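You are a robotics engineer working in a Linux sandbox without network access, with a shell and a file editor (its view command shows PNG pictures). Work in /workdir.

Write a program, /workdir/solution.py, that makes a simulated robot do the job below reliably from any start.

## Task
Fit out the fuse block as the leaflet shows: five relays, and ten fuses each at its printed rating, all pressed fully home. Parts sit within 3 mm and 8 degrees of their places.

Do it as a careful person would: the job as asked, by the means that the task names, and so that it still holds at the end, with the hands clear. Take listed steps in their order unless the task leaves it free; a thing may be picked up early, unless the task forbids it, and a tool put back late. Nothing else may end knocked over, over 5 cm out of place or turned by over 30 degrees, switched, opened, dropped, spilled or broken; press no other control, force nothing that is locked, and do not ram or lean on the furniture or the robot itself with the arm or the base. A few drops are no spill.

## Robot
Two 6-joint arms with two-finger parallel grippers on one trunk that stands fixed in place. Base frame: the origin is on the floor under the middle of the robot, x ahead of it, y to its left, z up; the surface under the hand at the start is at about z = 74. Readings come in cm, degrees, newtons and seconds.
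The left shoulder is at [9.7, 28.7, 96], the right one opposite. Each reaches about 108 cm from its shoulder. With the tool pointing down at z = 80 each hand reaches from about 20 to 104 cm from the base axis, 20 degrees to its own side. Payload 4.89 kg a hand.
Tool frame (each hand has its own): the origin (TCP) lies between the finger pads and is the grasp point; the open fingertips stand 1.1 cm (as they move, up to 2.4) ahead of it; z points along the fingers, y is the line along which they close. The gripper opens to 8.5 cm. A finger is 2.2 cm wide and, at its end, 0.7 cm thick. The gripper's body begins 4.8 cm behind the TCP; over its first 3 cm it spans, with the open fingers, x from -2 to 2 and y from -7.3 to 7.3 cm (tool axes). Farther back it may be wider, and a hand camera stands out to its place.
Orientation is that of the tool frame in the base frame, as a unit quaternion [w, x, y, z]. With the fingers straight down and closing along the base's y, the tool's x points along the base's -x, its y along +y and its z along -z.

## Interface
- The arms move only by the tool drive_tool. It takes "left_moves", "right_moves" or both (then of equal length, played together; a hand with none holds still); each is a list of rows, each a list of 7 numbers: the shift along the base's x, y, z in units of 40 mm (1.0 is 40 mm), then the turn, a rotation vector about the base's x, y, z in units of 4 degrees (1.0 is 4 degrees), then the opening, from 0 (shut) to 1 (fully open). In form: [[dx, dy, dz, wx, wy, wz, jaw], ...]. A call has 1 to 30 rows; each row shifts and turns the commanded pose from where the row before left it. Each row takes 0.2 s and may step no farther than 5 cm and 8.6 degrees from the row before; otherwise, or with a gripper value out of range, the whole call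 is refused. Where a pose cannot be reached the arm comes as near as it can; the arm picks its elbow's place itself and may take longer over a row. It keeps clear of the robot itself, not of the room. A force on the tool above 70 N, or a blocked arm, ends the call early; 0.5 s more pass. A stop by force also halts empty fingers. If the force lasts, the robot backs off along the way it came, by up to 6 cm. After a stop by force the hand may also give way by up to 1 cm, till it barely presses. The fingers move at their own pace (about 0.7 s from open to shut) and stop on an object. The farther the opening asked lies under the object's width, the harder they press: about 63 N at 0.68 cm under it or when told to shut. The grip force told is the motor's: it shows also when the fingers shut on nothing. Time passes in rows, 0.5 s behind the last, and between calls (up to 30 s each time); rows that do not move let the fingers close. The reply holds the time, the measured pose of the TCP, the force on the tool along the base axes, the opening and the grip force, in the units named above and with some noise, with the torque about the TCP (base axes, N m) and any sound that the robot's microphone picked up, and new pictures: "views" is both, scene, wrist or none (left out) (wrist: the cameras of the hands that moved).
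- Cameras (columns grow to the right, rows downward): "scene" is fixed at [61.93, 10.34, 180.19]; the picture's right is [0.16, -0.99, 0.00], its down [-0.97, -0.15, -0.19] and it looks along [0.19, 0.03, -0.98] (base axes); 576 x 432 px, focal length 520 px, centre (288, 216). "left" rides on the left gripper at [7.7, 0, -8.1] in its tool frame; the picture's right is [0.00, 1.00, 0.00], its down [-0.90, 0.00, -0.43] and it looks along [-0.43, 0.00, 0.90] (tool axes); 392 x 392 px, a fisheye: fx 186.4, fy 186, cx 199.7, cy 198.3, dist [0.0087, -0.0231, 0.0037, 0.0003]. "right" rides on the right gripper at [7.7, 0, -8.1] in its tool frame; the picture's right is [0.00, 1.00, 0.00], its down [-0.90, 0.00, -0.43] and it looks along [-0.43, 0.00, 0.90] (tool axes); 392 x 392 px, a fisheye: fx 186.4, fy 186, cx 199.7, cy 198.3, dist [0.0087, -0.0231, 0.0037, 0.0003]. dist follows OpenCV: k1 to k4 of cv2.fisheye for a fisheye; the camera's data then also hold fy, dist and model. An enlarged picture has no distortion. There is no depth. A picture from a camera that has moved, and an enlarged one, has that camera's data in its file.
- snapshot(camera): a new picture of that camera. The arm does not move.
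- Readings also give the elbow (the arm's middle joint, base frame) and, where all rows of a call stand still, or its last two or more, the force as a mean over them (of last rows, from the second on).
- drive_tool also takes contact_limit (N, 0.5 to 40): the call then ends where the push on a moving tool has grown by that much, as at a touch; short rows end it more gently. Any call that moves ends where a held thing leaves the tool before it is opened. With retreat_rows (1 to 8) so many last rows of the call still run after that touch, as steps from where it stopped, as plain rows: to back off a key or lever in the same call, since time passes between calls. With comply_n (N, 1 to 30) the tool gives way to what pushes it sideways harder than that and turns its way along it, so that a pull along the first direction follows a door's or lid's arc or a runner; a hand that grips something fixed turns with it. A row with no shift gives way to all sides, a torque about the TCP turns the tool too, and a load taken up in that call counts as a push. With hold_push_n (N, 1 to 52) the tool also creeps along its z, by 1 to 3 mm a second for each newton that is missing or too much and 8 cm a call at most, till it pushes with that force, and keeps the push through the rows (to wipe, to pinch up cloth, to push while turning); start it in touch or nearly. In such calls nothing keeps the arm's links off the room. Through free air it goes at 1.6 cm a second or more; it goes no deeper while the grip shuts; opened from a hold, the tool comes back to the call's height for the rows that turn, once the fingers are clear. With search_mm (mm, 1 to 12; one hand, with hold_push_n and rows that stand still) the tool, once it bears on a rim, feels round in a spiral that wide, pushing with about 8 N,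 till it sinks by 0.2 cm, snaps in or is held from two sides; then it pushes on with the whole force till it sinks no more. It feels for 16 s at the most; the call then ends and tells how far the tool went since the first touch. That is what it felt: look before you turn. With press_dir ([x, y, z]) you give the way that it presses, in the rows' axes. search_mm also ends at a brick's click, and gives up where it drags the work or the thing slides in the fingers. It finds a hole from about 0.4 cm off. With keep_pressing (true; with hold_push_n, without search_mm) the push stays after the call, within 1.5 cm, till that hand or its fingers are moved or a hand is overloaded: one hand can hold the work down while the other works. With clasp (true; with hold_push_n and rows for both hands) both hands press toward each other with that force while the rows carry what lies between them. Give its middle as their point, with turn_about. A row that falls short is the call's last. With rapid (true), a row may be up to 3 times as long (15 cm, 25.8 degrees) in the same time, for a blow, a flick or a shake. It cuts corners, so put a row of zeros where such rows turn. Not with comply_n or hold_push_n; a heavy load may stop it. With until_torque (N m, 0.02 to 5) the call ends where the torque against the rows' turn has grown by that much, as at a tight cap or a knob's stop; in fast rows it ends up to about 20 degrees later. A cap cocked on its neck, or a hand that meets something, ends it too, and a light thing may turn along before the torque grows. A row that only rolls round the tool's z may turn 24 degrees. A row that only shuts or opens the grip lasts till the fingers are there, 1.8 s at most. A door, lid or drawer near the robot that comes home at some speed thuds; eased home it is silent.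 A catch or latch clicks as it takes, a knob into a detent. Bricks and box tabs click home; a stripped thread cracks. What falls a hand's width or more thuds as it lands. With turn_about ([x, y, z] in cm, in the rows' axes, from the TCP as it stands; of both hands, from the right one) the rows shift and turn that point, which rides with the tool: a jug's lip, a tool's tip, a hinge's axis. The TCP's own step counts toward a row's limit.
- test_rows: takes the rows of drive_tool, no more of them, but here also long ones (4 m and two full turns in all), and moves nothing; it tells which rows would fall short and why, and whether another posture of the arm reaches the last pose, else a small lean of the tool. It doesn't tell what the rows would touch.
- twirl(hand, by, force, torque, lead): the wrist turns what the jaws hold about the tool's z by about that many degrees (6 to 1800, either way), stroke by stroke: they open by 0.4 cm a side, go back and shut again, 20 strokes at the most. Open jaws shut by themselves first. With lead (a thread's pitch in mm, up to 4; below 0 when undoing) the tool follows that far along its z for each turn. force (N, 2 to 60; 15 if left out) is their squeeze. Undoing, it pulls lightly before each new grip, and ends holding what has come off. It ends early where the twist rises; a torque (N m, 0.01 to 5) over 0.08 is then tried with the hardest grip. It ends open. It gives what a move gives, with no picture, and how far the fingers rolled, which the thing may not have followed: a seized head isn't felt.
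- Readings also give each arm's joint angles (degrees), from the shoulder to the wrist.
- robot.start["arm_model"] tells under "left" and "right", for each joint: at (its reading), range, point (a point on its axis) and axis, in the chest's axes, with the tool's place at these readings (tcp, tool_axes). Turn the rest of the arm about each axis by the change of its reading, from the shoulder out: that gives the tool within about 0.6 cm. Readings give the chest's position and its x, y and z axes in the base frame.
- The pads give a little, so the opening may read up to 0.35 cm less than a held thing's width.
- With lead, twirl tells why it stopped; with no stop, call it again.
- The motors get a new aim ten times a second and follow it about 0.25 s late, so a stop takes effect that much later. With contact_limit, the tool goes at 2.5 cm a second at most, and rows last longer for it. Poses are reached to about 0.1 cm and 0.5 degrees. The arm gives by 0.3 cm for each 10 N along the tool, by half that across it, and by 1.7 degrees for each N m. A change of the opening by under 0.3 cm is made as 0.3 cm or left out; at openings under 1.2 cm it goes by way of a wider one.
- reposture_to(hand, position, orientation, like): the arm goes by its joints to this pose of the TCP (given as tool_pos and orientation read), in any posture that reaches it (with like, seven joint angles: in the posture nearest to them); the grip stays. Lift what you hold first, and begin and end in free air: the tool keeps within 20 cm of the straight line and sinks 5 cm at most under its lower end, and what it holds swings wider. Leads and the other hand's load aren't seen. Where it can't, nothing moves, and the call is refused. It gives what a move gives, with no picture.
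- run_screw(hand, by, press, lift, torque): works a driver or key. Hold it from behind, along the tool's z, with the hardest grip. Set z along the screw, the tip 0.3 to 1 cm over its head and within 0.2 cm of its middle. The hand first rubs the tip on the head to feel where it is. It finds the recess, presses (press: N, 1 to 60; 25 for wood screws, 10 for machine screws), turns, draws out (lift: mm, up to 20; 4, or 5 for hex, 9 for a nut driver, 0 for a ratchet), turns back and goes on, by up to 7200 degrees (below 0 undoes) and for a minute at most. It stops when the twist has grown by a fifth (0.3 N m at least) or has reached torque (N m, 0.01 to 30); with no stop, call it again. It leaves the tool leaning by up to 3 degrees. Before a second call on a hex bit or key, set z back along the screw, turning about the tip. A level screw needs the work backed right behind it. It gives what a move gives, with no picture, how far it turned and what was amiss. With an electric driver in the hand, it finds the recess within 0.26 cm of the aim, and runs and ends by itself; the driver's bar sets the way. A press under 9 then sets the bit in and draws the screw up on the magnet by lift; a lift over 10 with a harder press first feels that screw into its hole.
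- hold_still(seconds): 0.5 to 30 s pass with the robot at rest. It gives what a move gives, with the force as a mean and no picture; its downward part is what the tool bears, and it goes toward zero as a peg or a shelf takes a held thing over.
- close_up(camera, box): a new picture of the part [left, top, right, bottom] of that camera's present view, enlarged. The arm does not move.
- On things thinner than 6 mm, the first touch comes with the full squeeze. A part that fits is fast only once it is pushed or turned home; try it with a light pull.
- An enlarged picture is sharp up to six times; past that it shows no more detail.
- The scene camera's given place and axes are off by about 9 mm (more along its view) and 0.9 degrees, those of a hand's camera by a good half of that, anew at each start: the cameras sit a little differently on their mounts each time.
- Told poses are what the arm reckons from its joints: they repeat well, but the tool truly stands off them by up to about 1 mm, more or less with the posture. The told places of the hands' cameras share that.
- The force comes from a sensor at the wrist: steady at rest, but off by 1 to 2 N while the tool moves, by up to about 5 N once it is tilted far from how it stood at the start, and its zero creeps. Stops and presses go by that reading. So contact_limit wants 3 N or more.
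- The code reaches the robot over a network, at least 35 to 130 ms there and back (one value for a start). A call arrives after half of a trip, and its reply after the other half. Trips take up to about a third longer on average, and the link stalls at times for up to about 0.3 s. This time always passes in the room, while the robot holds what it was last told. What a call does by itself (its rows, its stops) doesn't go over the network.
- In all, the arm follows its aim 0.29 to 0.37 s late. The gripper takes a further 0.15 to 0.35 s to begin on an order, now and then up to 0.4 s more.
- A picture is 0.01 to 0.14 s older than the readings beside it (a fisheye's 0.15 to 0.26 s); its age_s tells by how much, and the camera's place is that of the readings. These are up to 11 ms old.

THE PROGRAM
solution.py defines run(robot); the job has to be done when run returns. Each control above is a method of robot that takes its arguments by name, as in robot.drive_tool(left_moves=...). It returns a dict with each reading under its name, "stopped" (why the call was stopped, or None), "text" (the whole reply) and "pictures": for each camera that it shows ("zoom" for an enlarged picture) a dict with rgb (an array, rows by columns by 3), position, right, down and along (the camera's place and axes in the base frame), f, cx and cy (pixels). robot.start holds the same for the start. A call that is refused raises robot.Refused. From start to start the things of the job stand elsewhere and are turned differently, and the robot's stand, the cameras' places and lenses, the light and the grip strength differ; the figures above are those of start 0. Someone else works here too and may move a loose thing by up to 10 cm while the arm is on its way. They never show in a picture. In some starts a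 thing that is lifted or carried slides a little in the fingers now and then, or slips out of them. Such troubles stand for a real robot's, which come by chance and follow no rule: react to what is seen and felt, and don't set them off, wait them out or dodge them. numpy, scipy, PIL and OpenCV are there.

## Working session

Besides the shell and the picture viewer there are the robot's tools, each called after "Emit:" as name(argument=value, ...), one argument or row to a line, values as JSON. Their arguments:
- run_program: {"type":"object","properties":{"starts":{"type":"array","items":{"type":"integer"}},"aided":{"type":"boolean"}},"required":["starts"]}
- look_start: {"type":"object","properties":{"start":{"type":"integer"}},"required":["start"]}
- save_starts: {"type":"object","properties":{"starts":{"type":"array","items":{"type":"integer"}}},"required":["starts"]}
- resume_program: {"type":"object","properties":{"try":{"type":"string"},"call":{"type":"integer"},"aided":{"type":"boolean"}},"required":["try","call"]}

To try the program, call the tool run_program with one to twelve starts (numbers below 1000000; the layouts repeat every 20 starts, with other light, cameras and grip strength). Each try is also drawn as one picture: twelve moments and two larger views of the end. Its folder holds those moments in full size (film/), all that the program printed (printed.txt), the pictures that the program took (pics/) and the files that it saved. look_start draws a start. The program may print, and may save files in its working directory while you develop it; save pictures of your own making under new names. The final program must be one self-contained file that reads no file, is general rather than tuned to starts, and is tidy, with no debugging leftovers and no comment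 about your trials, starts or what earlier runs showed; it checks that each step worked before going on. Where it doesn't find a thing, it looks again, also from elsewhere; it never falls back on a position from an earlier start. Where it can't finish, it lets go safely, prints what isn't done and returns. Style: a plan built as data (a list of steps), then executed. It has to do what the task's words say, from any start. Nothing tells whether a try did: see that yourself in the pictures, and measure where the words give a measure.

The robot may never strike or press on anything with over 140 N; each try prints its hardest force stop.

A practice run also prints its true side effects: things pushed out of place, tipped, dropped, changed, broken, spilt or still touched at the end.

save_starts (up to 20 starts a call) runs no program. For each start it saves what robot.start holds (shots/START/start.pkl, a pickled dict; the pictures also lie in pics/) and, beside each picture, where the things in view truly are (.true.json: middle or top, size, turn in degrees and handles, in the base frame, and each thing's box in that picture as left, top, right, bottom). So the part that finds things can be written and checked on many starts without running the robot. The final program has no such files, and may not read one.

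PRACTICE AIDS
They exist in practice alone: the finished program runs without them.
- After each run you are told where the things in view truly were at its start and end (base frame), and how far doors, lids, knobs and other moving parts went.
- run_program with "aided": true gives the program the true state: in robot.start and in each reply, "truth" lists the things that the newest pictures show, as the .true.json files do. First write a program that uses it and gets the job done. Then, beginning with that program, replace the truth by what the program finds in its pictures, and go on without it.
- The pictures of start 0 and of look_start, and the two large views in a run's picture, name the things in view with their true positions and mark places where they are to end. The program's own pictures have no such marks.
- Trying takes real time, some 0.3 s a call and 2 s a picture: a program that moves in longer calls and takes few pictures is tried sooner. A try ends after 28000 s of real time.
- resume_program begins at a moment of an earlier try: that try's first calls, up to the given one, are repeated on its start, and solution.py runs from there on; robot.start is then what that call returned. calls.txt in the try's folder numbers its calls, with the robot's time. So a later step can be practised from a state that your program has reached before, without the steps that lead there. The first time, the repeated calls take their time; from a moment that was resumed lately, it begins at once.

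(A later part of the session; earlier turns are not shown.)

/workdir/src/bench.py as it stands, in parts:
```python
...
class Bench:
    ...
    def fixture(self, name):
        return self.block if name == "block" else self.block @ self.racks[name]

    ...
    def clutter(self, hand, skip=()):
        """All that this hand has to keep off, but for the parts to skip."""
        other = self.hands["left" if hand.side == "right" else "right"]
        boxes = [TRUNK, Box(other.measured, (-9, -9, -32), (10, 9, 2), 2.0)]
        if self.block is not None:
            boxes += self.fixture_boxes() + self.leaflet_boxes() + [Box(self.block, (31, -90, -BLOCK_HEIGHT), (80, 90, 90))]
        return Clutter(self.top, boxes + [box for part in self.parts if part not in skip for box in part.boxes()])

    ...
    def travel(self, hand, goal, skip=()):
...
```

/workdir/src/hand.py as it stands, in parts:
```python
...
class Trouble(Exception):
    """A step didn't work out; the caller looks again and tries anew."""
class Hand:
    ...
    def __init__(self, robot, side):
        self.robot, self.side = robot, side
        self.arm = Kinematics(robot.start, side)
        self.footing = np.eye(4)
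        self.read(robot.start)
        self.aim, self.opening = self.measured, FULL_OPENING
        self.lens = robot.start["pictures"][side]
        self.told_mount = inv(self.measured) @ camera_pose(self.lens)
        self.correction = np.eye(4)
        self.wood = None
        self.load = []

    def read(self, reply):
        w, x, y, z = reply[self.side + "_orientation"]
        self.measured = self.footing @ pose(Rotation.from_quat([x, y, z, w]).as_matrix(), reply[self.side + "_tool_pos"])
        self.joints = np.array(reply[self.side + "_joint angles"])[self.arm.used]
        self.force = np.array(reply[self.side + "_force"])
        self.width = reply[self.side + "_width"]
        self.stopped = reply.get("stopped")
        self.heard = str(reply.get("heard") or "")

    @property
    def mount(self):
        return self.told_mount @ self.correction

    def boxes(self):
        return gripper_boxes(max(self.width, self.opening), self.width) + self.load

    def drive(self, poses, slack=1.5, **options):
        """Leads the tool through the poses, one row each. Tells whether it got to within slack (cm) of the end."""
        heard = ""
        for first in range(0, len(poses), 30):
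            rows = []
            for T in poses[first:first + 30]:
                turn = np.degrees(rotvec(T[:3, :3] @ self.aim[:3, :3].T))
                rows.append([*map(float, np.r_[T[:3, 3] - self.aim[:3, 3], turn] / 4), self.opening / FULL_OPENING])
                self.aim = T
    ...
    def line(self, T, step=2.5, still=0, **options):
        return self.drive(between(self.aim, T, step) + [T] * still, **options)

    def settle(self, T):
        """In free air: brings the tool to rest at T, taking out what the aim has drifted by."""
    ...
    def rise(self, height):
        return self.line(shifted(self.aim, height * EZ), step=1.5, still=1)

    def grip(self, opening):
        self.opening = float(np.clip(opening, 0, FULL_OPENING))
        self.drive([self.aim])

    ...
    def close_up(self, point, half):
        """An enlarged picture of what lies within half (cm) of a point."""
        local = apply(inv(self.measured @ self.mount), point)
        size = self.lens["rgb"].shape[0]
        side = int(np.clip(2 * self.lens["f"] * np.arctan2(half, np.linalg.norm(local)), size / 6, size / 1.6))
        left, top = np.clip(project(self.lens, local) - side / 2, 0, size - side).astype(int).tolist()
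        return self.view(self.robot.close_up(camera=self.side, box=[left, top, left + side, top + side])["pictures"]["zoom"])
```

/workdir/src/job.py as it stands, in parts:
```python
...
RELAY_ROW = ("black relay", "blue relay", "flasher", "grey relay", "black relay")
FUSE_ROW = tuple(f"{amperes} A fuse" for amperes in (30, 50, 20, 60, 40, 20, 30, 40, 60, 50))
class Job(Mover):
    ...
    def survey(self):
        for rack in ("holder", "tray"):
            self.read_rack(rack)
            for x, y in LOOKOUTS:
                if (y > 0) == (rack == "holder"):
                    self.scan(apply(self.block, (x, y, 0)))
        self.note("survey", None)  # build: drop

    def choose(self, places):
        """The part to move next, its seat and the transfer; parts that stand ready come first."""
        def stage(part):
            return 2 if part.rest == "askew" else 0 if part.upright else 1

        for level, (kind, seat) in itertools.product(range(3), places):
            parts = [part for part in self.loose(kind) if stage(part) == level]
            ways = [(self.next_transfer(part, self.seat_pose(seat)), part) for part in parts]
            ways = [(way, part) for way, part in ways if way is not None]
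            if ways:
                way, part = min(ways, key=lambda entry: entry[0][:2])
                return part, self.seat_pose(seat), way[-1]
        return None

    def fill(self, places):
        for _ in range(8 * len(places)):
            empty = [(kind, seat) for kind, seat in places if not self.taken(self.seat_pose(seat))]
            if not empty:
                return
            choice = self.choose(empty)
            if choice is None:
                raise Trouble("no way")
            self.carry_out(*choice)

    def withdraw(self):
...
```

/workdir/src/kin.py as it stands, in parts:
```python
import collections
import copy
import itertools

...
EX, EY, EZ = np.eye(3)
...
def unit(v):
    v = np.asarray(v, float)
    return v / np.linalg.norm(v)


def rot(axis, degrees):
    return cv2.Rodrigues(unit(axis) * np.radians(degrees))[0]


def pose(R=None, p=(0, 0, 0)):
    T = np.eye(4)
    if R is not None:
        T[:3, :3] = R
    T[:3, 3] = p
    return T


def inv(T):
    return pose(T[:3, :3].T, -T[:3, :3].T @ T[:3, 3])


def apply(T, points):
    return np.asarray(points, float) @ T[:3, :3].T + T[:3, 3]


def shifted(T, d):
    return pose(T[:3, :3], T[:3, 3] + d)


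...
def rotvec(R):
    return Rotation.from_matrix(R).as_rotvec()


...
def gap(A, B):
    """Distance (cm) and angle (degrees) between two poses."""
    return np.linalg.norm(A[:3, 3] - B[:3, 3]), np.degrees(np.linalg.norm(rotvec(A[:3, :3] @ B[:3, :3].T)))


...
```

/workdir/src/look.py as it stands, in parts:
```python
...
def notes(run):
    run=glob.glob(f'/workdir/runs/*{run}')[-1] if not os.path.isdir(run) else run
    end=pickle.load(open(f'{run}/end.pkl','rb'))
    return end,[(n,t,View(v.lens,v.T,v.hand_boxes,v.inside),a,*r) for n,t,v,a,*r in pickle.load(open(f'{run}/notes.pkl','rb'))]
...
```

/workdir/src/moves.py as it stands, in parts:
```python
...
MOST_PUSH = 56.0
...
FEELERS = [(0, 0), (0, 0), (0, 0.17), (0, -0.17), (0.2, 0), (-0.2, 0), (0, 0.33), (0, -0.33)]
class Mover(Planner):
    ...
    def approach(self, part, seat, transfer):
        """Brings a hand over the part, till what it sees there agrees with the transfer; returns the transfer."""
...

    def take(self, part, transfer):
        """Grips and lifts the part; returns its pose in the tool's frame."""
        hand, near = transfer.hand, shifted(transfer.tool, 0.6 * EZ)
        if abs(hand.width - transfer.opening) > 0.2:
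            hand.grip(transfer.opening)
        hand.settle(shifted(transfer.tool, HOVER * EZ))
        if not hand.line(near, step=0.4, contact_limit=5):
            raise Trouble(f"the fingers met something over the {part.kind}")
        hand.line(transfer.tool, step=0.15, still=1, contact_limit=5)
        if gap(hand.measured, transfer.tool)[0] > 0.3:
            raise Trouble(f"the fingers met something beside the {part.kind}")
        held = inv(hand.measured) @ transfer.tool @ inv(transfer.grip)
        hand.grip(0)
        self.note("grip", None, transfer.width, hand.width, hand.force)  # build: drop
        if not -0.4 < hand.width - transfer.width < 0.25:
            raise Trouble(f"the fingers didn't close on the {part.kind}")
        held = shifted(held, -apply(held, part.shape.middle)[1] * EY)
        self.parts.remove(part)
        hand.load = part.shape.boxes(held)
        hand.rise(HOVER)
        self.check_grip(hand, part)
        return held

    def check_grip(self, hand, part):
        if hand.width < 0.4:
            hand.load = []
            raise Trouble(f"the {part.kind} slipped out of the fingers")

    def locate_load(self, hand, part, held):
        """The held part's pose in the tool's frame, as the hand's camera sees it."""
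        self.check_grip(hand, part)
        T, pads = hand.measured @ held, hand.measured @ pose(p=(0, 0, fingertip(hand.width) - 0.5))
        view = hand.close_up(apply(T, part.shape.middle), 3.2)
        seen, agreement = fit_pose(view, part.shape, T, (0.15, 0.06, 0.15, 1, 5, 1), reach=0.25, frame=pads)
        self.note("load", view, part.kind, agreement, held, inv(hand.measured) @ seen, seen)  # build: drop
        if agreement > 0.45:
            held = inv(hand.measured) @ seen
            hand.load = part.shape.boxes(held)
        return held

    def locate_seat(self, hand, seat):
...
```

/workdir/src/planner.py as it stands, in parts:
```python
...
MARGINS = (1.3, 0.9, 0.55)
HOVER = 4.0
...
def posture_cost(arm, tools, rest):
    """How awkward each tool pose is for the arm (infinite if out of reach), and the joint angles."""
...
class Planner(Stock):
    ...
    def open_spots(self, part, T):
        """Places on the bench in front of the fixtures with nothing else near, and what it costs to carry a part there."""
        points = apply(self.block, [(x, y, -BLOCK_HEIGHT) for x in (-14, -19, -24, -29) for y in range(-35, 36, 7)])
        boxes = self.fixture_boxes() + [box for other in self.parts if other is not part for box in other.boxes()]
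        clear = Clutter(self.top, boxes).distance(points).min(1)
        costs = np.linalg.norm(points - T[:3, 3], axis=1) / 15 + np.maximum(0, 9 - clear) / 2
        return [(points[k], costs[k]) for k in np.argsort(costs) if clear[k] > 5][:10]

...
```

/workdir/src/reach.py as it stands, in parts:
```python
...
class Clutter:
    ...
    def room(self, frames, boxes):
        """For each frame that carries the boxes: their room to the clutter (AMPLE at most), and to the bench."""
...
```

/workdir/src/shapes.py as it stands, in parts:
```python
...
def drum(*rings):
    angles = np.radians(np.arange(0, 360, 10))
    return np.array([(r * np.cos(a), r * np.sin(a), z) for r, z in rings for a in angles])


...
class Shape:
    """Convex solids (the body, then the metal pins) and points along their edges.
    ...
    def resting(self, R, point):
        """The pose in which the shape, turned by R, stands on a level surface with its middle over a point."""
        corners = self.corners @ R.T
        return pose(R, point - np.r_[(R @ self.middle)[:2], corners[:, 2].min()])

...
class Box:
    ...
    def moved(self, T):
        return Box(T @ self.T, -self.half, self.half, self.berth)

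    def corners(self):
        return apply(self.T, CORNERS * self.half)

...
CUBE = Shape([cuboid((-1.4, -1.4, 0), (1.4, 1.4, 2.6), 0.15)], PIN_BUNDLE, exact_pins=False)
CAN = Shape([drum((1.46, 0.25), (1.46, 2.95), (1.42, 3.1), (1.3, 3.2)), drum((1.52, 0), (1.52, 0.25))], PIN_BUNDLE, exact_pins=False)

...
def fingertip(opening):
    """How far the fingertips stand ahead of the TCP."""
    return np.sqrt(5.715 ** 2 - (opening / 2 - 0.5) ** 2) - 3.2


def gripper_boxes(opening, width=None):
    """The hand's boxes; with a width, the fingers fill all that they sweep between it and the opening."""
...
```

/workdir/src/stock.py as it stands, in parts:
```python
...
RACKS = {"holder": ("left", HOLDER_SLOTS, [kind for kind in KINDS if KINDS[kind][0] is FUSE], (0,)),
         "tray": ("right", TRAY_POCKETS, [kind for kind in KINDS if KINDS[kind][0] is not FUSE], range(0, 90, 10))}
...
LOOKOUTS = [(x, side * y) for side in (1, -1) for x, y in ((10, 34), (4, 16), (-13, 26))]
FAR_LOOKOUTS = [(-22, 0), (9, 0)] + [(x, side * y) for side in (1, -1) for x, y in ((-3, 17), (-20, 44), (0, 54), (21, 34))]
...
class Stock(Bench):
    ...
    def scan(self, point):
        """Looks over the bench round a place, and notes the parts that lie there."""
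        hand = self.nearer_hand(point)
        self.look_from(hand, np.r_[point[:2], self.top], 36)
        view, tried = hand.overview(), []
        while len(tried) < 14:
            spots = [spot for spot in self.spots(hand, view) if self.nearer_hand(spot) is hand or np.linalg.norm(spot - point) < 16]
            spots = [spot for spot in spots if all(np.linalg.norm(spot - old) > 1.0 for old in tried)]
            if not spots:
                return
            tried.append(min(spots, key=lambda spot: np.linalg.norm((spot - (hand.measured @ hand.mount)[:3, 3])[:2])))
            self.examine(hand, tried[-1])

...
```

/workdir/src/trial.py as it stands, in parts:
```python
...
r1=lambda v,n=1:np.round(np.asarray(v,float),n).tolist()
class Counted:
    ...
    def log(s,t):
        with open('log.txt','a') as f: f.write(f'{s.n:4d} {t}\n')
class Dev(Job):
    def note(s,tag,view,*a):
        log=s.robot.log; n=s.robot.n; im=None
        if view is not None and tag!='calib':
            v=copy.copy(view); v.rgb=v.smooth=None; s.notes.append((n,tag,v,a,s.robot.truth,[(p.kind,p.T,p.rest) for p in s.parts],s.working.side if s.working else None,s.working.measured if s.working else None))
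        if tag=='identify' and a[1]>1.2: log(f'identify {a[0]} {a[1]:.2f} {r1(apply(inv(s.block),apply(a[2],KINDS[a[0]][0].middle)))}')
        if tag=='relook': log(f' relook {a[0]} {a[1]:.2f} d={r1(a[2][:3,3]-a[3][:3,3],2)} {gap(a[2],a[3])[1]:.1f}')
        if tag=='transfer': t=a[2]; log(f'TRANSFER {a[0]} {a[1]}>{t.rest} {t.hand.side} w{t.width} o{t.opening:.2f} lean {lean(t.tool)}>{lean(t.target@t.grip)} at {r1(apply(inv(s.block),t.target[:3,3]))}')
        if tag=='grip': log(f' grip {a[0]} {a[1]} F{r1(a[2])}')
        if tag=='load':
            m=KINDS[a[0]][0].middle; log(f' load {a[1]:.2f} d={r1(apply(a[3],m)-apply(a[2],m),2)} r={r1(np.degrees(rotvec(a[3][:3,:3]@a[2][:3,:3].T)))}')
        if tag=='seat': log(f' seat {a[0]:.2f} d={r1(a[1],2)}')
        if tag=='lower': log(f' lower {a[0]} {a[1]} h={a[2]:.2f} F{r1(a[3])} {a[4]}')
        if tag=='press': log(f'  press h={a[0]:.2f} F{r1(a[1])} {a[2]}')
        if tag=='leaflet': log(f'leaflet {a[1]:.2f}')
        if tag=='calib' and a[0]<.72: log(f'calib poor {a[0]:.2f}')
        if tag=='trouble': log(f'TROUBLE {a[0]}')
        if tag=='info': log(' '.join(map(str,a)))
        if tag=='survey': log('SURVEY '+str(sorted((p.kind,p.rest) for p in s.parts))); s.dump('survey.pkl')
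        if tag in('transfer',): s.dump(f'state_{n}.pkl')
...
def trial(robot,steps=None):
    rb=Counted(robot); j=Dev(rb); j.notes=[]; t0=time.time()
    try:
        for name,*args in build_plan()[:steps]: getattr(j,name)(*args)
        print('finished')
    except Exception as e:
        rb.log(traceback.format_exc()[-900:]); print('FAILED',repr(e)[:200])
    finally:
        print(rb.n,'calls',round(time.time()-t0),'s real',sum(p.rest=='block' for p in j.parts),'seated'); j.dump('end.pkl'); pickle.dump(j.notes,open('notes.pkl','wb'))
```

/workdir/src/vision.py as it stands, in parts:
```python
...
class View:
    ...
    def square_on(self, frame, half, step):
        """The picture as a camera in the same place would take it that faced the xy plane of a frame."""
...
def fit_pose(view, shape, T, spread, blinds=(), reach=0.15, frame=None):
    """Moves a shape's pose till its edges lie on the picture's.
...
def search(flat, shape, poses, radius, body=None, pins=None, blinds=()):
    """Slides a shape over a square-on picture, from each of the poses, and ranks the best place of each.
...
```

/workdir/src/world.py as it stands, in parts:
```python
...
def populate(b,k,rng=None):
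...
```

```bash
cd /workdir; python - <<'E'
s=open('src/shapes.py').read()
s=s.replace("CAN = Shape([drum((1.46, 0.25), (1.46, 2.95), (1.42, 3.1), (1.3, 3.2)), drum((1.52, 0), (1.52, 0.25))]","CAN = Shape([drum((1.46, 0.3), (1.46, 2.96), (1.343, 3.2)), drum((1.49, 0), (1.49, 0.3))]")
open('src/shapes.py','w').write(s)
s=open('src/hand.py').read()
s=s.replace("        self.load = []\n","        self.part = self.held = None\n")
s=s.replace('''    def boxes(self):
        return gripper_boxes(max(self.width, self.opening), self.width) + self.load
''','''    @property
    def load(self):
        """The boxes of the part in the hand; held is its pose in the tool's frame."""
        return [] if self.part is None else self.part.shape.boxes(self.held)

    def boxes(self):
        return gripper_boxes(max(self.width, self.opening), self.width) + self.load
''')
open('src/hand.py','w').write(s)
s=open('src/moves.py').read()
a=s.index("    def take(self"); 
s=s[:a]+'''    def take(self, part, transfer):
        hand, near = transfer.hand, shifted(transfer.tool, 0.6 * EZ)
        if abs(hand.width - transfer.opening) > 0.2:
            hand.grip(transfer.opening)
        hand.settle(shifted(transfer.tool, HOVER * EZ))
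        if not hand.line(near, step=0.4, contact_limit=5):
            raise Trouble(f"the fingers met something over the {part.kind}")
        hand.line(transfer.tool, step=0.15, still=1, contact_limit=5)
        if gap(hand.measured, transfer.tool)[0] > 0.3:
            raise Trouble(f"the fingers met something beside the {part.kind}")
        held = inv(hand.measured) @ transfer.tool @ inv(transfer.grip)
        hand.grip(0)
        self.note("grip", None, transfer.width, hand.width, hand.force)  # build: drop
        if not -0.4 < hand.width - transfer.width < 0.25:
            raise Trouble(f"the fingers didn't close on the {part.kind}")
        hand.part, hand.held = part, shifted(held, -apply(held, part.shape.middle)[1] * EY)
        self.parts.remove(part)
        self.note("gripped", hand.close_up(apply(hand.measured @ hand.held, part.shape.middle), 3.2), part.kind, hand.held)  # build: drop
        hand.rise(HOVER)
        self.check_grip(hand)

    def check_grip(self, hand):
        if hand.width < 0.4:
            raise Trouble(f"the {hand.part.kind} slipped out of the fingers")

    def locate_load(self, hand):
        """Looks whether the part has slid in the fingers, and if so, to where."""
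        self.check_grip(hand)
        shape, T = hand.part.shape, hand.measured @ hand.held
        view, pads = hand.close_up(apply(T, shape.middle), 3.2), hand.measured @ pose(p=(0, 0, fingertip(hand.width) - 0.5))
        kept, agreement = fit_pose(view, shape, T, (0.04, 0.06, 0.04, 1, 0.7, 1), reach=0.1, frame=pads)
        slid, better = fit_pose(view, shape, T, (0.3, 0.06, 0.3, 1, 6, 1), reach=0.3, frame=pads)
        self.note("load", view, hand.part.kind, agreement, hand.held, inv(hand.measured) @ kept, kept, better, inv(hand.measured) @ slid)  # build: drop
        hand.held = inv(hand.measured) @ (slid if better > max(0.45, agreement + 0.1) else kept)

    def locate_seat(self, hand, seat):
        """The seat's pose as the hand's camera sees it from here, which takes out the arm's own error."""
        eye = (hand.measured @ hand.mount)[:3, 3]
        view = hand.close_up(seat[:3, 3] + 1.5 * unit((eye - seat[:3, 3]) * (1, 1, 0)), 6.5)
        blinds = [box.moved(hand.measured) for box in hand.load] + [box for part in self.parts for box in part.boxes()]
        _, block = search(view.square_on(seat, 9, 0.04), self.block_shape, [self.block], 0.4, blinds=blinds)[0]
        block, agreement = fit_pose(view, self.block_shape, block, (0.1, 0.1, 0.15, 0.2, 0.2, 0.3), blinds, 0.1, seat)
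        seen = block @ inv(self.block) @ seat
        self.note("seat", view, agreement, seen[:3, 3] - seat[:3, 3], block)  # build: drop
        return pose(seat[:3, :3], seen[:3, 3]) if agreement > 0.6 and gap(seen, seat)[0] < 0.4 else seat

    def set_in(self, hand, target, rest):
        """Carries the part to a target and lowers it till it rests there or has its pins in the slots.

        Returns the tool's height at which the part is all the way down.
        """
        depth = 0.0 if rest == "bench" else -hand.part.shape.corners[:, 2].min()
        over = shifted(target, (depth + 1.0) * EZ)
        self.travel(hand, over @ inv(hand.held))
        for feeler in FEELERS:
            hand.settle(over @ inv(hand.held))
            self.locate_load(hand)
            tool = (self.locate_seat(hand, target) if rest == "block" else target) @ pose(p=(*feeler, 0)) @ inv(hand.held)
            hand.settle(shifted(tool, (depth + 0.4) * EZ))
            hand.line(shifted(tool, -0.3 * EZ), step=0.15, still=1, contact_limit=11 if rest == "block" else 3.5)
            self.check_grip(hand)
            height = hand.measured[2, 3] - tool[2, 3]
            self.note("lower", None, rest, feeler, height, hand.force, hand.heard)  # build: drop
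            if height < max(0.45, depth - 0.15):
                return tool[2, 3]
            hand.rise(1.0)
        raise Trouble(f"the {hand.part.kind} doesn't go into its place")

    def press(self, hand, floor):
        """Pushes straight down, harder step by step, till the part snaps in or the tool bears firmly at the floor (z)."""
        while "snap" not in hand.heard and hand.force[2] < MOST_PUSH and hand.aim[2, 3] > floor - 4:
            if hand.measured[2, 3] < floor + 0.12 and hand.force[2] > 30:
                break
            if not hand.line(shifted(hand.aim, -0.4 * EZ), step=0.2, slack=5):
                break
        self.note("press", None, hand.measured[2, 3] - floor, hand.force, hand.heard)  # build: drop
        home = "snap" in hand.heard or hand.measured[2, 3] < floor + 0.2
        hand.line(shifted(hand.aim, hand.measured[:3, 3] - hand.aim[:3, 3]), step=0.8, slack=5)
        return home

    def release(self, hand):
        """Opens as far as there is room, and lifts the hand clear."""
        clutter, hand.part = self.clutter(hand), None
        roomy = [margin for margin in MARGINS if clutter.room(hand.measured[None], gripper_boxes(hand.width + margin, hand.width))[0][0] > 0.15]
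        hand.grip(hand.width + max(roomy, default=MARGINS[-1]))
        hand.rise(HOVER)

    def lay_down(self, hand):
        """Lowers what the hand holds onto the open bench, however it hangs, and lets go."""
        hand.rise(2.0)
        T = hand.measured @ hand.held
        tools = np.array([hand.part.shape.resting(rot(EZ, yaw) @ T[:3, :3], point) @ inv(hand.held)
                          for point, _ in self.open_spots(hand.part, T) for yaw in range(0, 360, 20)])
        awkward, q = posture_cost(hand.arm, tools, "bench")
        tool = tools[np.argmin(awkward + 0.02 * np.abs(q - hand.joints).max(1))]
        self.travel(hand, shifted(tool, 2.0 * EZ))
        hand.line(shifted(tool, -1.0 * EZ), step=0.2, contact_limit=4)
        self.release(hand)

    def carry_out(self, part, seat, transfer):
        transfer = self.approach(part, seat, transfer)
        hand = transfer.hand
        self.note("transfer", None, part.kind, part.rest, transfer)  # build: drop
        self.take(part, transfer)
        floor = self.set_in(hand, transfer.target, transfer.rest)
        if transfer.rest == "block" and not self.press(hand, floor):
            raise Trouble(f"the {part.kind} doesn't go home")
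        part.rest, part.T = transfer.rest, transfer.target
        self.release(hand)
        self.parts.append(part)
'''
open('src/moves.py','w').write(s)
s=open('src/job.py').read()
s=s.replace('''    def choose(self''','''    def missing(self):
        return collections.Counter(RELAY_ROW + FUSE_ROW) - collections.Counter(part.kind for part in self.parts)

    def hunt(self, point):
        """Looks round a place, then ever farther off, till all parts are accounted for."""
        lookouts = sorted(apply(self.block, [(x, y, 0) for x, y in LOOKOUTS + FAR_LOOKOUTS]), key=lambda other: np.linalg.norm(other - point))
        racks = sorted(RACKS, key=lambda rack: np.linalg.norm(self.fixture(rack)[:3, 3] - point))
        for look, where in [(self.scan, point), (self.read_rack, racks[0]), *((self.scan, other) for other in lookouts), (self.read_rack, racks[1])]:
            if not self.missing():
                return
            with contextlib.suppress(Trouble):
                look(where)

    def recover(self, part):
        """After a move went wrong: frees the hand, and finds out where the part is now."""
        hand = self.working
        place = part.middle if hand.part is None else hand.measured[:3, 3]
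        if hand.part is not None and hand.width > 0.4:
            self.lay_down(hand)
            place = hand.measured[:3, 3]
        else:
            hand.part = None
            if hand.opening < hand.width:
                self.release(hand)
            else:
                hand.rise(2.0)
        if part in self.parts:
            self.parts.remove(part)
        self.hunt(place)

    def choose(self''')
s=s.replace('''                raise Trouble("no way")
            self.carry_out(*choice)
''','''                self.note("trouble", None, f"no way for {empty}, missing {self.missing()}")  # build: drop
                return
            try:
                self.carry_out(*choice)
            except Trouble as trouble:
                self.note("trouble", None, trouble)  # build: drop
                self.recover(choice[0])
''')
s=s.replace('''        self.note("survey", None)''','''        self.hunt(self.block[:3, 3])
        self.note("survey", None)''')
open('src/job.py','w').write(s)
s=open('src/kin.py').read()
s=s.replace("import collections\n","import collections\nimport contextlib\n")
open('src/kin.py','w').write(s)
s=open('src/stock.py').read()
s=s.replace('''            if not spots:
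''','''            if not tried: self.note("spots", view, spots)  # build: drop
            if not spots:
''')
open('src/stock.py','w').write(s)
s=open('src/trial.py').read()
s=s.replace('''log(f' load {a[1]:.2f} d={r1(apply(a[3],m)-apply(a[2],m),2)} r={r1(np.degrees(rotvec(a[3][:3,:3]@a[2][:3,:3].T)))}')''',
'''f=lambda H:f'd={r1(apply(H,m)-apply(a[2],m),2)} r={np.degrees(rotvec(H[:3,:3]@a[2][:3,:3].T))[1]:.1f}'; log(f' load {a[1]:.2f} {f(a[3])} | {a[5]:.2f} {f(a[6])}'+' SLID'*(a[5]>max(.45,a[1]+.1)))''')
s=s.replace("log('SURVEY '+str(sorted((p.kind,p.rest) for p in s.parts)))","log(f'SURVEY {len(s.parts)} missing {dict(s.missing())} '+str([(p.kind,p.rest) for p in s.parts if p.rest=='askew']))")
s=s.replace("'seated');","'seated',open('log.txt').read().count('TROUBLE'),'troubles');")
open('src/trial.py','w').write(s)
E
cd src && python -c "import trial"
```

```text
(no output)
```

Emit:
run_program(
  starts=[100,101,102,103,104,105],
  aided=true,
)

```text
start 100: the program ran to its end; ended at 1159 s after 698 calls; force stops 0; side effects: none; picture: runs/011_start100/film.png
truly, at the start (base frame, cm): green fuse middle [101.3, 37.6, 74.4], turned -3.0 degrees; red fuse middle [84.0, 35.5, 76.2], turned -90.0 degrees; yellow fuse middle [96.8, 24.1, 74.4], turned -67.0 degrees; blue fuse middle [72.3, 29.4, 74.4], turned -61.0 degrees; orange fuse middle [89.0, 40.7, 76.2], turned -90.0 degrees; yellow fuse middle [84.0, 38.1, 76.2], turned -90.0 degrees; green fuse middle [77.4, 37.7, 74.4], turned -79.0 degrees; orange fuse middle [86.3, 21.5, 74.7], turned 90.0 degrees; blue fuse middle [89.0, 32.9, 76.2], turned -90.0 degrees; red fuse middle [89.0, 38.1, 76.2], turned -90.0 degrees; black relay middle [96.1, -20.4, 75.4], turned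 59.0 degrees; blue relay middle [84.0, -29.2, 76.5], turned -90.0 degrees; round flasher relay middle [96.3, -11.6, 75.5], turned -145.0 degrees; grey relay middle [73.7, -1.4, 75.4], turned -145.0 degrees; black relay middle [84.0, -24.2, 76.5], turned -90.0 degrees; purple fuse middle [84.0, 40.7, 76.2], turned -90.0 degrees
truly, at the end (base frame, cm): green fuse middle [84.3, 1.1, 78.9], turned 90.0 degrees; red fuse middle [84.3, 14.1, 78.9], turned -90.0 degrees; yellow fuse middle [84.3, 3.7, 78.8], turned -90.0 degrees; blue fuse middle [84.3, -4.1, 78.8], turned -90.0 degrees; orange fuse middle [89.0, 40.7, 76.2], turned -90.0 degrees; yellow fuse middle [84.3, 11.5, 78.9], turned -90.0 degrees; green fuse middle [84.3, 16.7, 78.9], turned -90.0 degrees; orange fuse middle [86.3, 21.5, 74.7], turned 90.0 degrees; blue fuse middle [84.3, 8.9, 78.9], turned -90.0 degrees; red fuse middle [84.3, -6.7, 78.9], turned -90.0 degrees; black relay middle [96.1, -20.4, 75.4], turned 59.0 degrees; blue relay middle [89.9, 10.2, 79.2], turned -90.0 degrees; round flasher relay middle [89.9, 5.0, 79.5], turned -90.0 degrees; grey relay middle [89.9, -0.2, 79.2], turned -90.0 degrees; black relay middle [89.9, 15.4, 79.2], turned -90.0 degrees
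finished
698 calls 880 s real 12 seated 3 troubles

start 101: the program ran to its end; ended at 4158 s after 3015 calls; force stops 0; side effects: none; picture: runs/011_start101/film.png
truly, at the start (base frame, cm): green fuse middle [74.0, 30.5, 76.2], turned -90.0 degrees; red fuse middle [69.0, 30.5, 76.2], turned -90.0 degrees; yellow fuse middle [87.8, 22.7, 74.4], turned 3.0 degrees; blue fuse middle [53.5, 24.4, 74.4], turned 42.0 degrees; orange fuse middle [78.9, 43.9, 74.4], turned 20.0 degrees; yellow fuse middle [57.1, 30.2, 74.4], turned 77.0 degrees; green fuse middle [69.0, 27.9, 76.2], turned -90.0 degrees; orange fuse middle [88.1, 28.0, 74.4], turned -66.0 degrees; blue fuse middle [74.0, 27.9, 76.2], turned -90.0 degrees; red fuse middle [74.0, 33.1, 76.2], turned -90.0 degrees; black relay middle [74.0, -29.2, 76.5], turned -90.0 degrees; blue relay middle [74.3, -44.4, 75.4], turned -22.0 degrees; round flasher relay middle [69.6, -18.1, 75.5], turned 116.0 degrees; grey relay middle [59.6, -25.1, 75.4], turned -123.0 degrees; black relay middle [50.0, -23.3, 75.4], turned 107.0 degrees; purple fuse middle [69.0, 35.7, 76.2], turned -90.0 degrees
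truly, at the end (base frame, cm): green fuse middle [69.3, -3.9, 78.9], turned -90.0 degrees; red fuse middle [69.3, 9.1, 78.8], turned -90.0 degrees; yellow fuse middle [52.3, 6.9, 75.7], turned 110.0 degrees; blue fuse middle [53.5, 24.4, 74.4], turned 42.0 degrees; orange fuse middle [57.6, 14.4, 74.4], turned 70.0 degrees; yellow fuse middle [69.3, 6.5, 78.9], turned -90.0 degrees; green fuse middle [69.3, 11.7, 78.8], turned -90.0 degrees; orange fuse middle [70.6, -0.8, 78.8], turned 180.0 degrees; blue fuse middle [69.3, 3.9, 78.8], turned -90.0 degrees; red fuse middle [69.3, -11.7, 78.9], turned -90.0 degrees; black relay middle [74.9, 10.4, 79.2], turned -90.0 degrees; blue relay middle [74.9, 5.2, 79.2], turned -90.0 degrees; round flasher relay middle [74.9, 0.0, 79.5], turned -91.0 degrees; grey relay middle [74.9, -5.2, 79.2], turned -90.0 degrees; black relay middle [74.9, -10.4, 79.2], turned -90.0 degrees
finished
3015 calls 3602 s real 12 seated 18 troubles

start 102: the program ran to its end; ended at 1280 s after 805 calls; force stops 0; side effects: none; picture: runs/011_start102/film.png
truly, at the start (base frame, cm): green fuse middle [74.0, 20.5, 76.2], turned -90.0 degrees; red fuse middle [69.0, 20.5, 76.2], turned -90.0 degrees; yellow fuse middle [88.5, 14.5, 74.4], turned -18.0 degrees; blue fuse middle [60.3, 15.0, 74.4], turned 75.0 degrees; orange fuse middle [88.0, 26.4, 74.4], turned 171.0 degrees; yellow fuse middle [61.1, 30.1, 74.4], turned -52.0 degrees; green fuse middle [61.3, 8.4, 74.4], turned -81.0 degrees; orange fuse middle [74.0, 15.3, 76.2], turned -90.0 degrees; blue fuse middle [74.0, 17.9, 76.2], turned -90.0 degrees; red fuse middle [79.5, 28.2, 74.4], turned -28.0 degrees; black relay middle [74.0, -39.2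, 76.5], turned -90.0 degrees; blue relay middle [53.7, -39.7, 75.4], turned 94.0 degrees; round flasher relay middle [81.1, -30.4, 75.5], turned 47.0 degrees; grey relay middle [70.7, -26.5, 75.7], turned -90.0 degrees; black relay middle [69.0, -39.2, 76.5], turned -90.0 degrees; purple fuse middle [69.0, 25.7, 76.2], turned -90.0 degrees
truly, at the end (base frame, cm): green fuse middle [69.3, 1.7, 78.9], turned -90.0 degrees; red fuse middle [69.3, -0.9, 78.9], turned -90.0 degrees; yellow fuse middle [69.3, -11.3, 78.9], turned -90.0 degrees; blue fuse middle [69.3, -19.1, 78.8], turned 90.0 degrees; orange fuse middle [88.0, 26.4, 74.4], turned 171.0 degrees; yellow fuse middle [69.3, -3.5, 78.8], turned 90.0 degrees; green fuse middle [69.3, -13.9, 78.9], turned -90.0 degrees; orange fuse middle [74.0, 15.3, 76.2], turned -90.0 degrees; blue fuse middle [69.3, -6.1, 78.9], turned -90.0 degrees; red fuse middle [69.3, -21.7, 78.9], turned -90.0 degrees; black relay middle [74.9, 0.4, 79.2], turned -90.0 degrees; blue relay middle [74.9, -4.8, 79.2], turned -90.0 degrees; round flasher relay middle [74.9, -10.0, 79.5], turned -91.0 degrees; grey relay middle [74.9, -15.2, 79.2], turned -90.0 degrees; black relay middle [74.9, -20.4, 79.2], turned -90.0 degrees
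finished
805 calls 983 s real 13 seated 2 troubles

start 103: the program ran to its end; ended at 3368 s after 1798 calls; force stops 0; side effects: none; picture: runs/011_start103/film.png
truly, at the start (base frame, cm): green fuse middle [84.0, 15.5, 76.2], turned -90.0 degrees; red fuse middle [65.3, 15.2, 74.4], turned 69.0 degrees; yellow fuse middle [89.5, 6.2, 74.4], turned 97.0 degrees; blue fuse middle [67.4, 4.1, 74.4], turned 95.0 degrees; orange fuse middle [84.0, 20.7, 76.2], turned -90.0 degrees; yellow fuse middle [79.0, 18.1, 76.2], turned -90.0 degrees; green fuse middle [79.0, 12.9, 76.2], turned -90.0 degrees; orange fuse middle [83.9, 4.1, 74.6], turned -99.0 degrees; blue fuse middle [99.5, 1.4, 74.4], turned -115.0 degrees; red fuse middle [84.0, 18.1, 76.2], turned -90.0 degrees; black relay middle [84.0, -44.2, 76.5], turned -90.0 degrees; blue relay middle [61.1, -37.3, 75.4], turned -91.0 degrees; round flasher relay middle [82.2, -32.9, 75.5], turned -19.0 degrees; grey relay middle [66.5, -30.5, 75.4], turned -14.0 degrees; black relay middle [70.2, -41.9, 75.4], turned -130.0 degrees; purple fuse middle [79.0, 20.7, 76.2], turned -90.0 degrees
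truly, at the end (base frame, cm): green fuse middle [79.3, -18.9, 78.9], turned 90.0 degrees; red fuse middle [79.3, -26.7, 78.9], turned -90.0 degrees; yellow fuse middle [79.3, -16.3, 78.8], turned 90.0 degrees; blue fuse middle [79.3, -11.1, 78.9], turned -90.0 degrees; orange fuse middle [84.0, 20.7, 76.2], turned -90.0 degrees; yellow fuse middle [79.3, -8.5, 78.9], turned -90.0 degrees; green fuse middle [79.3, -3.3, 78.9], turned -90.0 degrees; orange fuse middle [83.4, 3.7, 74.6], turned -101.0 degrees; blue fuse middle [96.7, -3.1, 74.4], turned -120.0 degrees; red fuse middle [79.3, -5.9, 78.9], turned -90.0 degrees; black relay middle [84.9, -4.6, 79.2], turned -90.0 degrees; blue relay middle [84.9, -9.8, 79.2], turned -90.0 degrees; round flasher relay middle [84.9, -15.0, 79.5], turned -91.0 degrees; grey relay middle [84.9, -20.2, 79.2], turned -90.0 degrees; black relay middle [84.9, -25.4, 79.2], turned -89.0 degrees
finished
1798 calls 2531 s real 12 seated 13 troubles

start 104: the program ran to its end; ended at 2369 s after 1431 calls; force stops 1, the hardest at 70 N; side effects: none; picture: runs/011_start104/film.png
truly, at the start (base frame, cm): green fuse middle [74.0, 35.5, 76.2], turned -90.0 degrees; red fuse middle [56.3, 28.9, 74.4], turned -179.0 degrees; yellow fuse middle [86.4, 25.0, 74.4], turned 113.0 degrees; blue fuse middle [50.0, 27.7, 74.4], turned 90.0 degrees; orange fuse middle [76.9, 50.1, 74.4], turned -170.0 degrees; yellow fuse middle [60.6, 39.0, 74.4], turned -115.0 degrees; green fuse middle [69.0, 32.9, 76.2], turned -90.0 degrees; orange fuse middle [79.9, 16.8, 74.4], turned -87.0 degrees; blue fuse middle [74.0, 32.9, 76.2], turned -90.0 degrees; red fuse middle [81.4, 39.0, 74.4], turned 129.0 degrees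; black relay middle [90.7, -28.0, 75.4], turned -16.0 degrees; blue relay middle [71.3, -34.6, 75.8], turned -115.0 degrees; round flasher relay middle [78.4, -19.2, 75.5], turned 69.0 degrees; grey relay middle [61.1, -13.7, 75.4], turned -141.0 degrees; black relay middle [60.1, -26.6, 75.4], turned -78.0 degrees; purple fuse middle [69.0, 40.7, 76.2], turned -90.0 degrees
truly, at the end (base frame, cm): green fuse middle [69.3, 1.1, 78.9], turned -90.0 degrees; red fuse middle [69.3, -6.7, 78.9], turned -90.0 degrees; yellow fuse middle [69.3, 3.7, 78.8], turned 90.0 degrees; blue fuse middle [69.3, -4.1, 78.8], turned 90.0 degrees; orange fuse middle [76.9, 50.1, 74.4], turned -170.0 degrees; yellow fuse middle [69.3, 11.5, 78.9], turned -90.0 degrees; green fuse middle [69.3, 16.7, 78.9], turned -90.0 degrees; orange fuse middle [79.9, 16.8, 74.4], turned -87.0 degrees; blue fuse middle [69.3, 8.9, 78.8], turned -90.0 degrees; red fuse middle [69.3, 14.1, 78.9], turned 90.0 degrees; black relay middle [74.9, -5.4, 79.2], turned -90.0 degrees; blue relay middle [74.9, 10.2, 79.2], turned -90.0 degrees; round flasher relay middle [74.9, 5.0, 79.5], turned -90.0 degrees; grey relay middle [74.9, -0.2, 79.2], turned -90.0 degrees; black relay middle [74.9, 15.4, 79.2], turned -90.0 degrees
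finished
1431 calls 1884 s real 13 seated 12 troubles

start 105: the program ran to its end; ended at 1593 s after 1084 calls; force stops 0; side effects: none; picture: runs/011_start105/film.png
truly, at the start (base frame, cm): green fuse middle [86.4, 34.3, 74.4], turned 61.0 degrees; red fuse middle [64.0, 35.5, 76.2], turned -90.0 degrees; yellow fuse middle [70.3, 23.3, 74.5], turned -89.0 degrees; blue fuse middle [60.2, 24.0, 74.5], turned -103.0 degrees; orange fuse middle [79.9, 35.7, 74.4], turned 90.0 degrees; yellow fuse middle [64.0, 38.1, 76.2], turned -90.0 degrees; green fuse middle [64.0, 32.9, 76.2], turned -90.0 degrees; orange fuse middle [78.0, 18.0, 74.4], turned 129.0 degrees; blue fuse middle [79.1, 29.5, 74.4], turned 15.0 degrees; red fuse middle [74.8, 38.3, 74.4], turned -71.0 degrees; black relay middle [84.8, -24.4, 75.4], turned 122.0 degrees; blue relay middle [45.2, -29.9, 75.4], turned -160.0 degrees; round flasher relay middle [70.3, -13.6, 75.5], turned -53.0 degrees; grey relay middle [47.6, -8.7, 75.4], turned 173.0 degrees; black relay middle [55.2, -22.7, 75.4], turned -131.0 degrees; purple fuse middle [64.0, 40.7, 76.2], turned -90.0 degrees
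truly, at the end (base frame, cm): green fuse middle [64.3, 1.1, 78.9], turned 90.0 degrees; red fuse middle [64.3, 15.1, 79.7], turned -90.0 degrees; yellow fuse middle [64.3, 3.7, 78.9], turned -90.0 degrees; blue fuse middle [60.2, 24.0, 74.5], turned -103.0 degrees; orange fuse middle [64.3, 6.3, 78.9], turned 90.0 degrees; yellow fuse middle [64.3, 11.5, 78.8], turned -90.0 degrees; green fuse middle [64.3, 16.7, 78.9], turned -90.0 degrees; orange fuse middle [64.3, -1.5, 78.9], turned 90.0 degrees; blue fuse middle [64.3, 8.9, 78.9], turned 90.0 degrees; red fuse middle [64.3, -6.7, 78.9], turned -90.0 degrees; black relay middle [69.9, -5.4, 79.2], turned -90.0 degrees; blue relay middle [69.9, 10.2, 79.2], turned -90.0 degrees; round flasher relay middle [69.0, -13.3, 75.5], turned -48.0 degrees; grey relay middle [48.3, 10.0, 75.8], turned -69.0 degrees; black relay middle [69.9, 15.4, 79.2], turned -90.0 degrees
finished
1084 calls 1371 s real 12 seated 6 troubles
```

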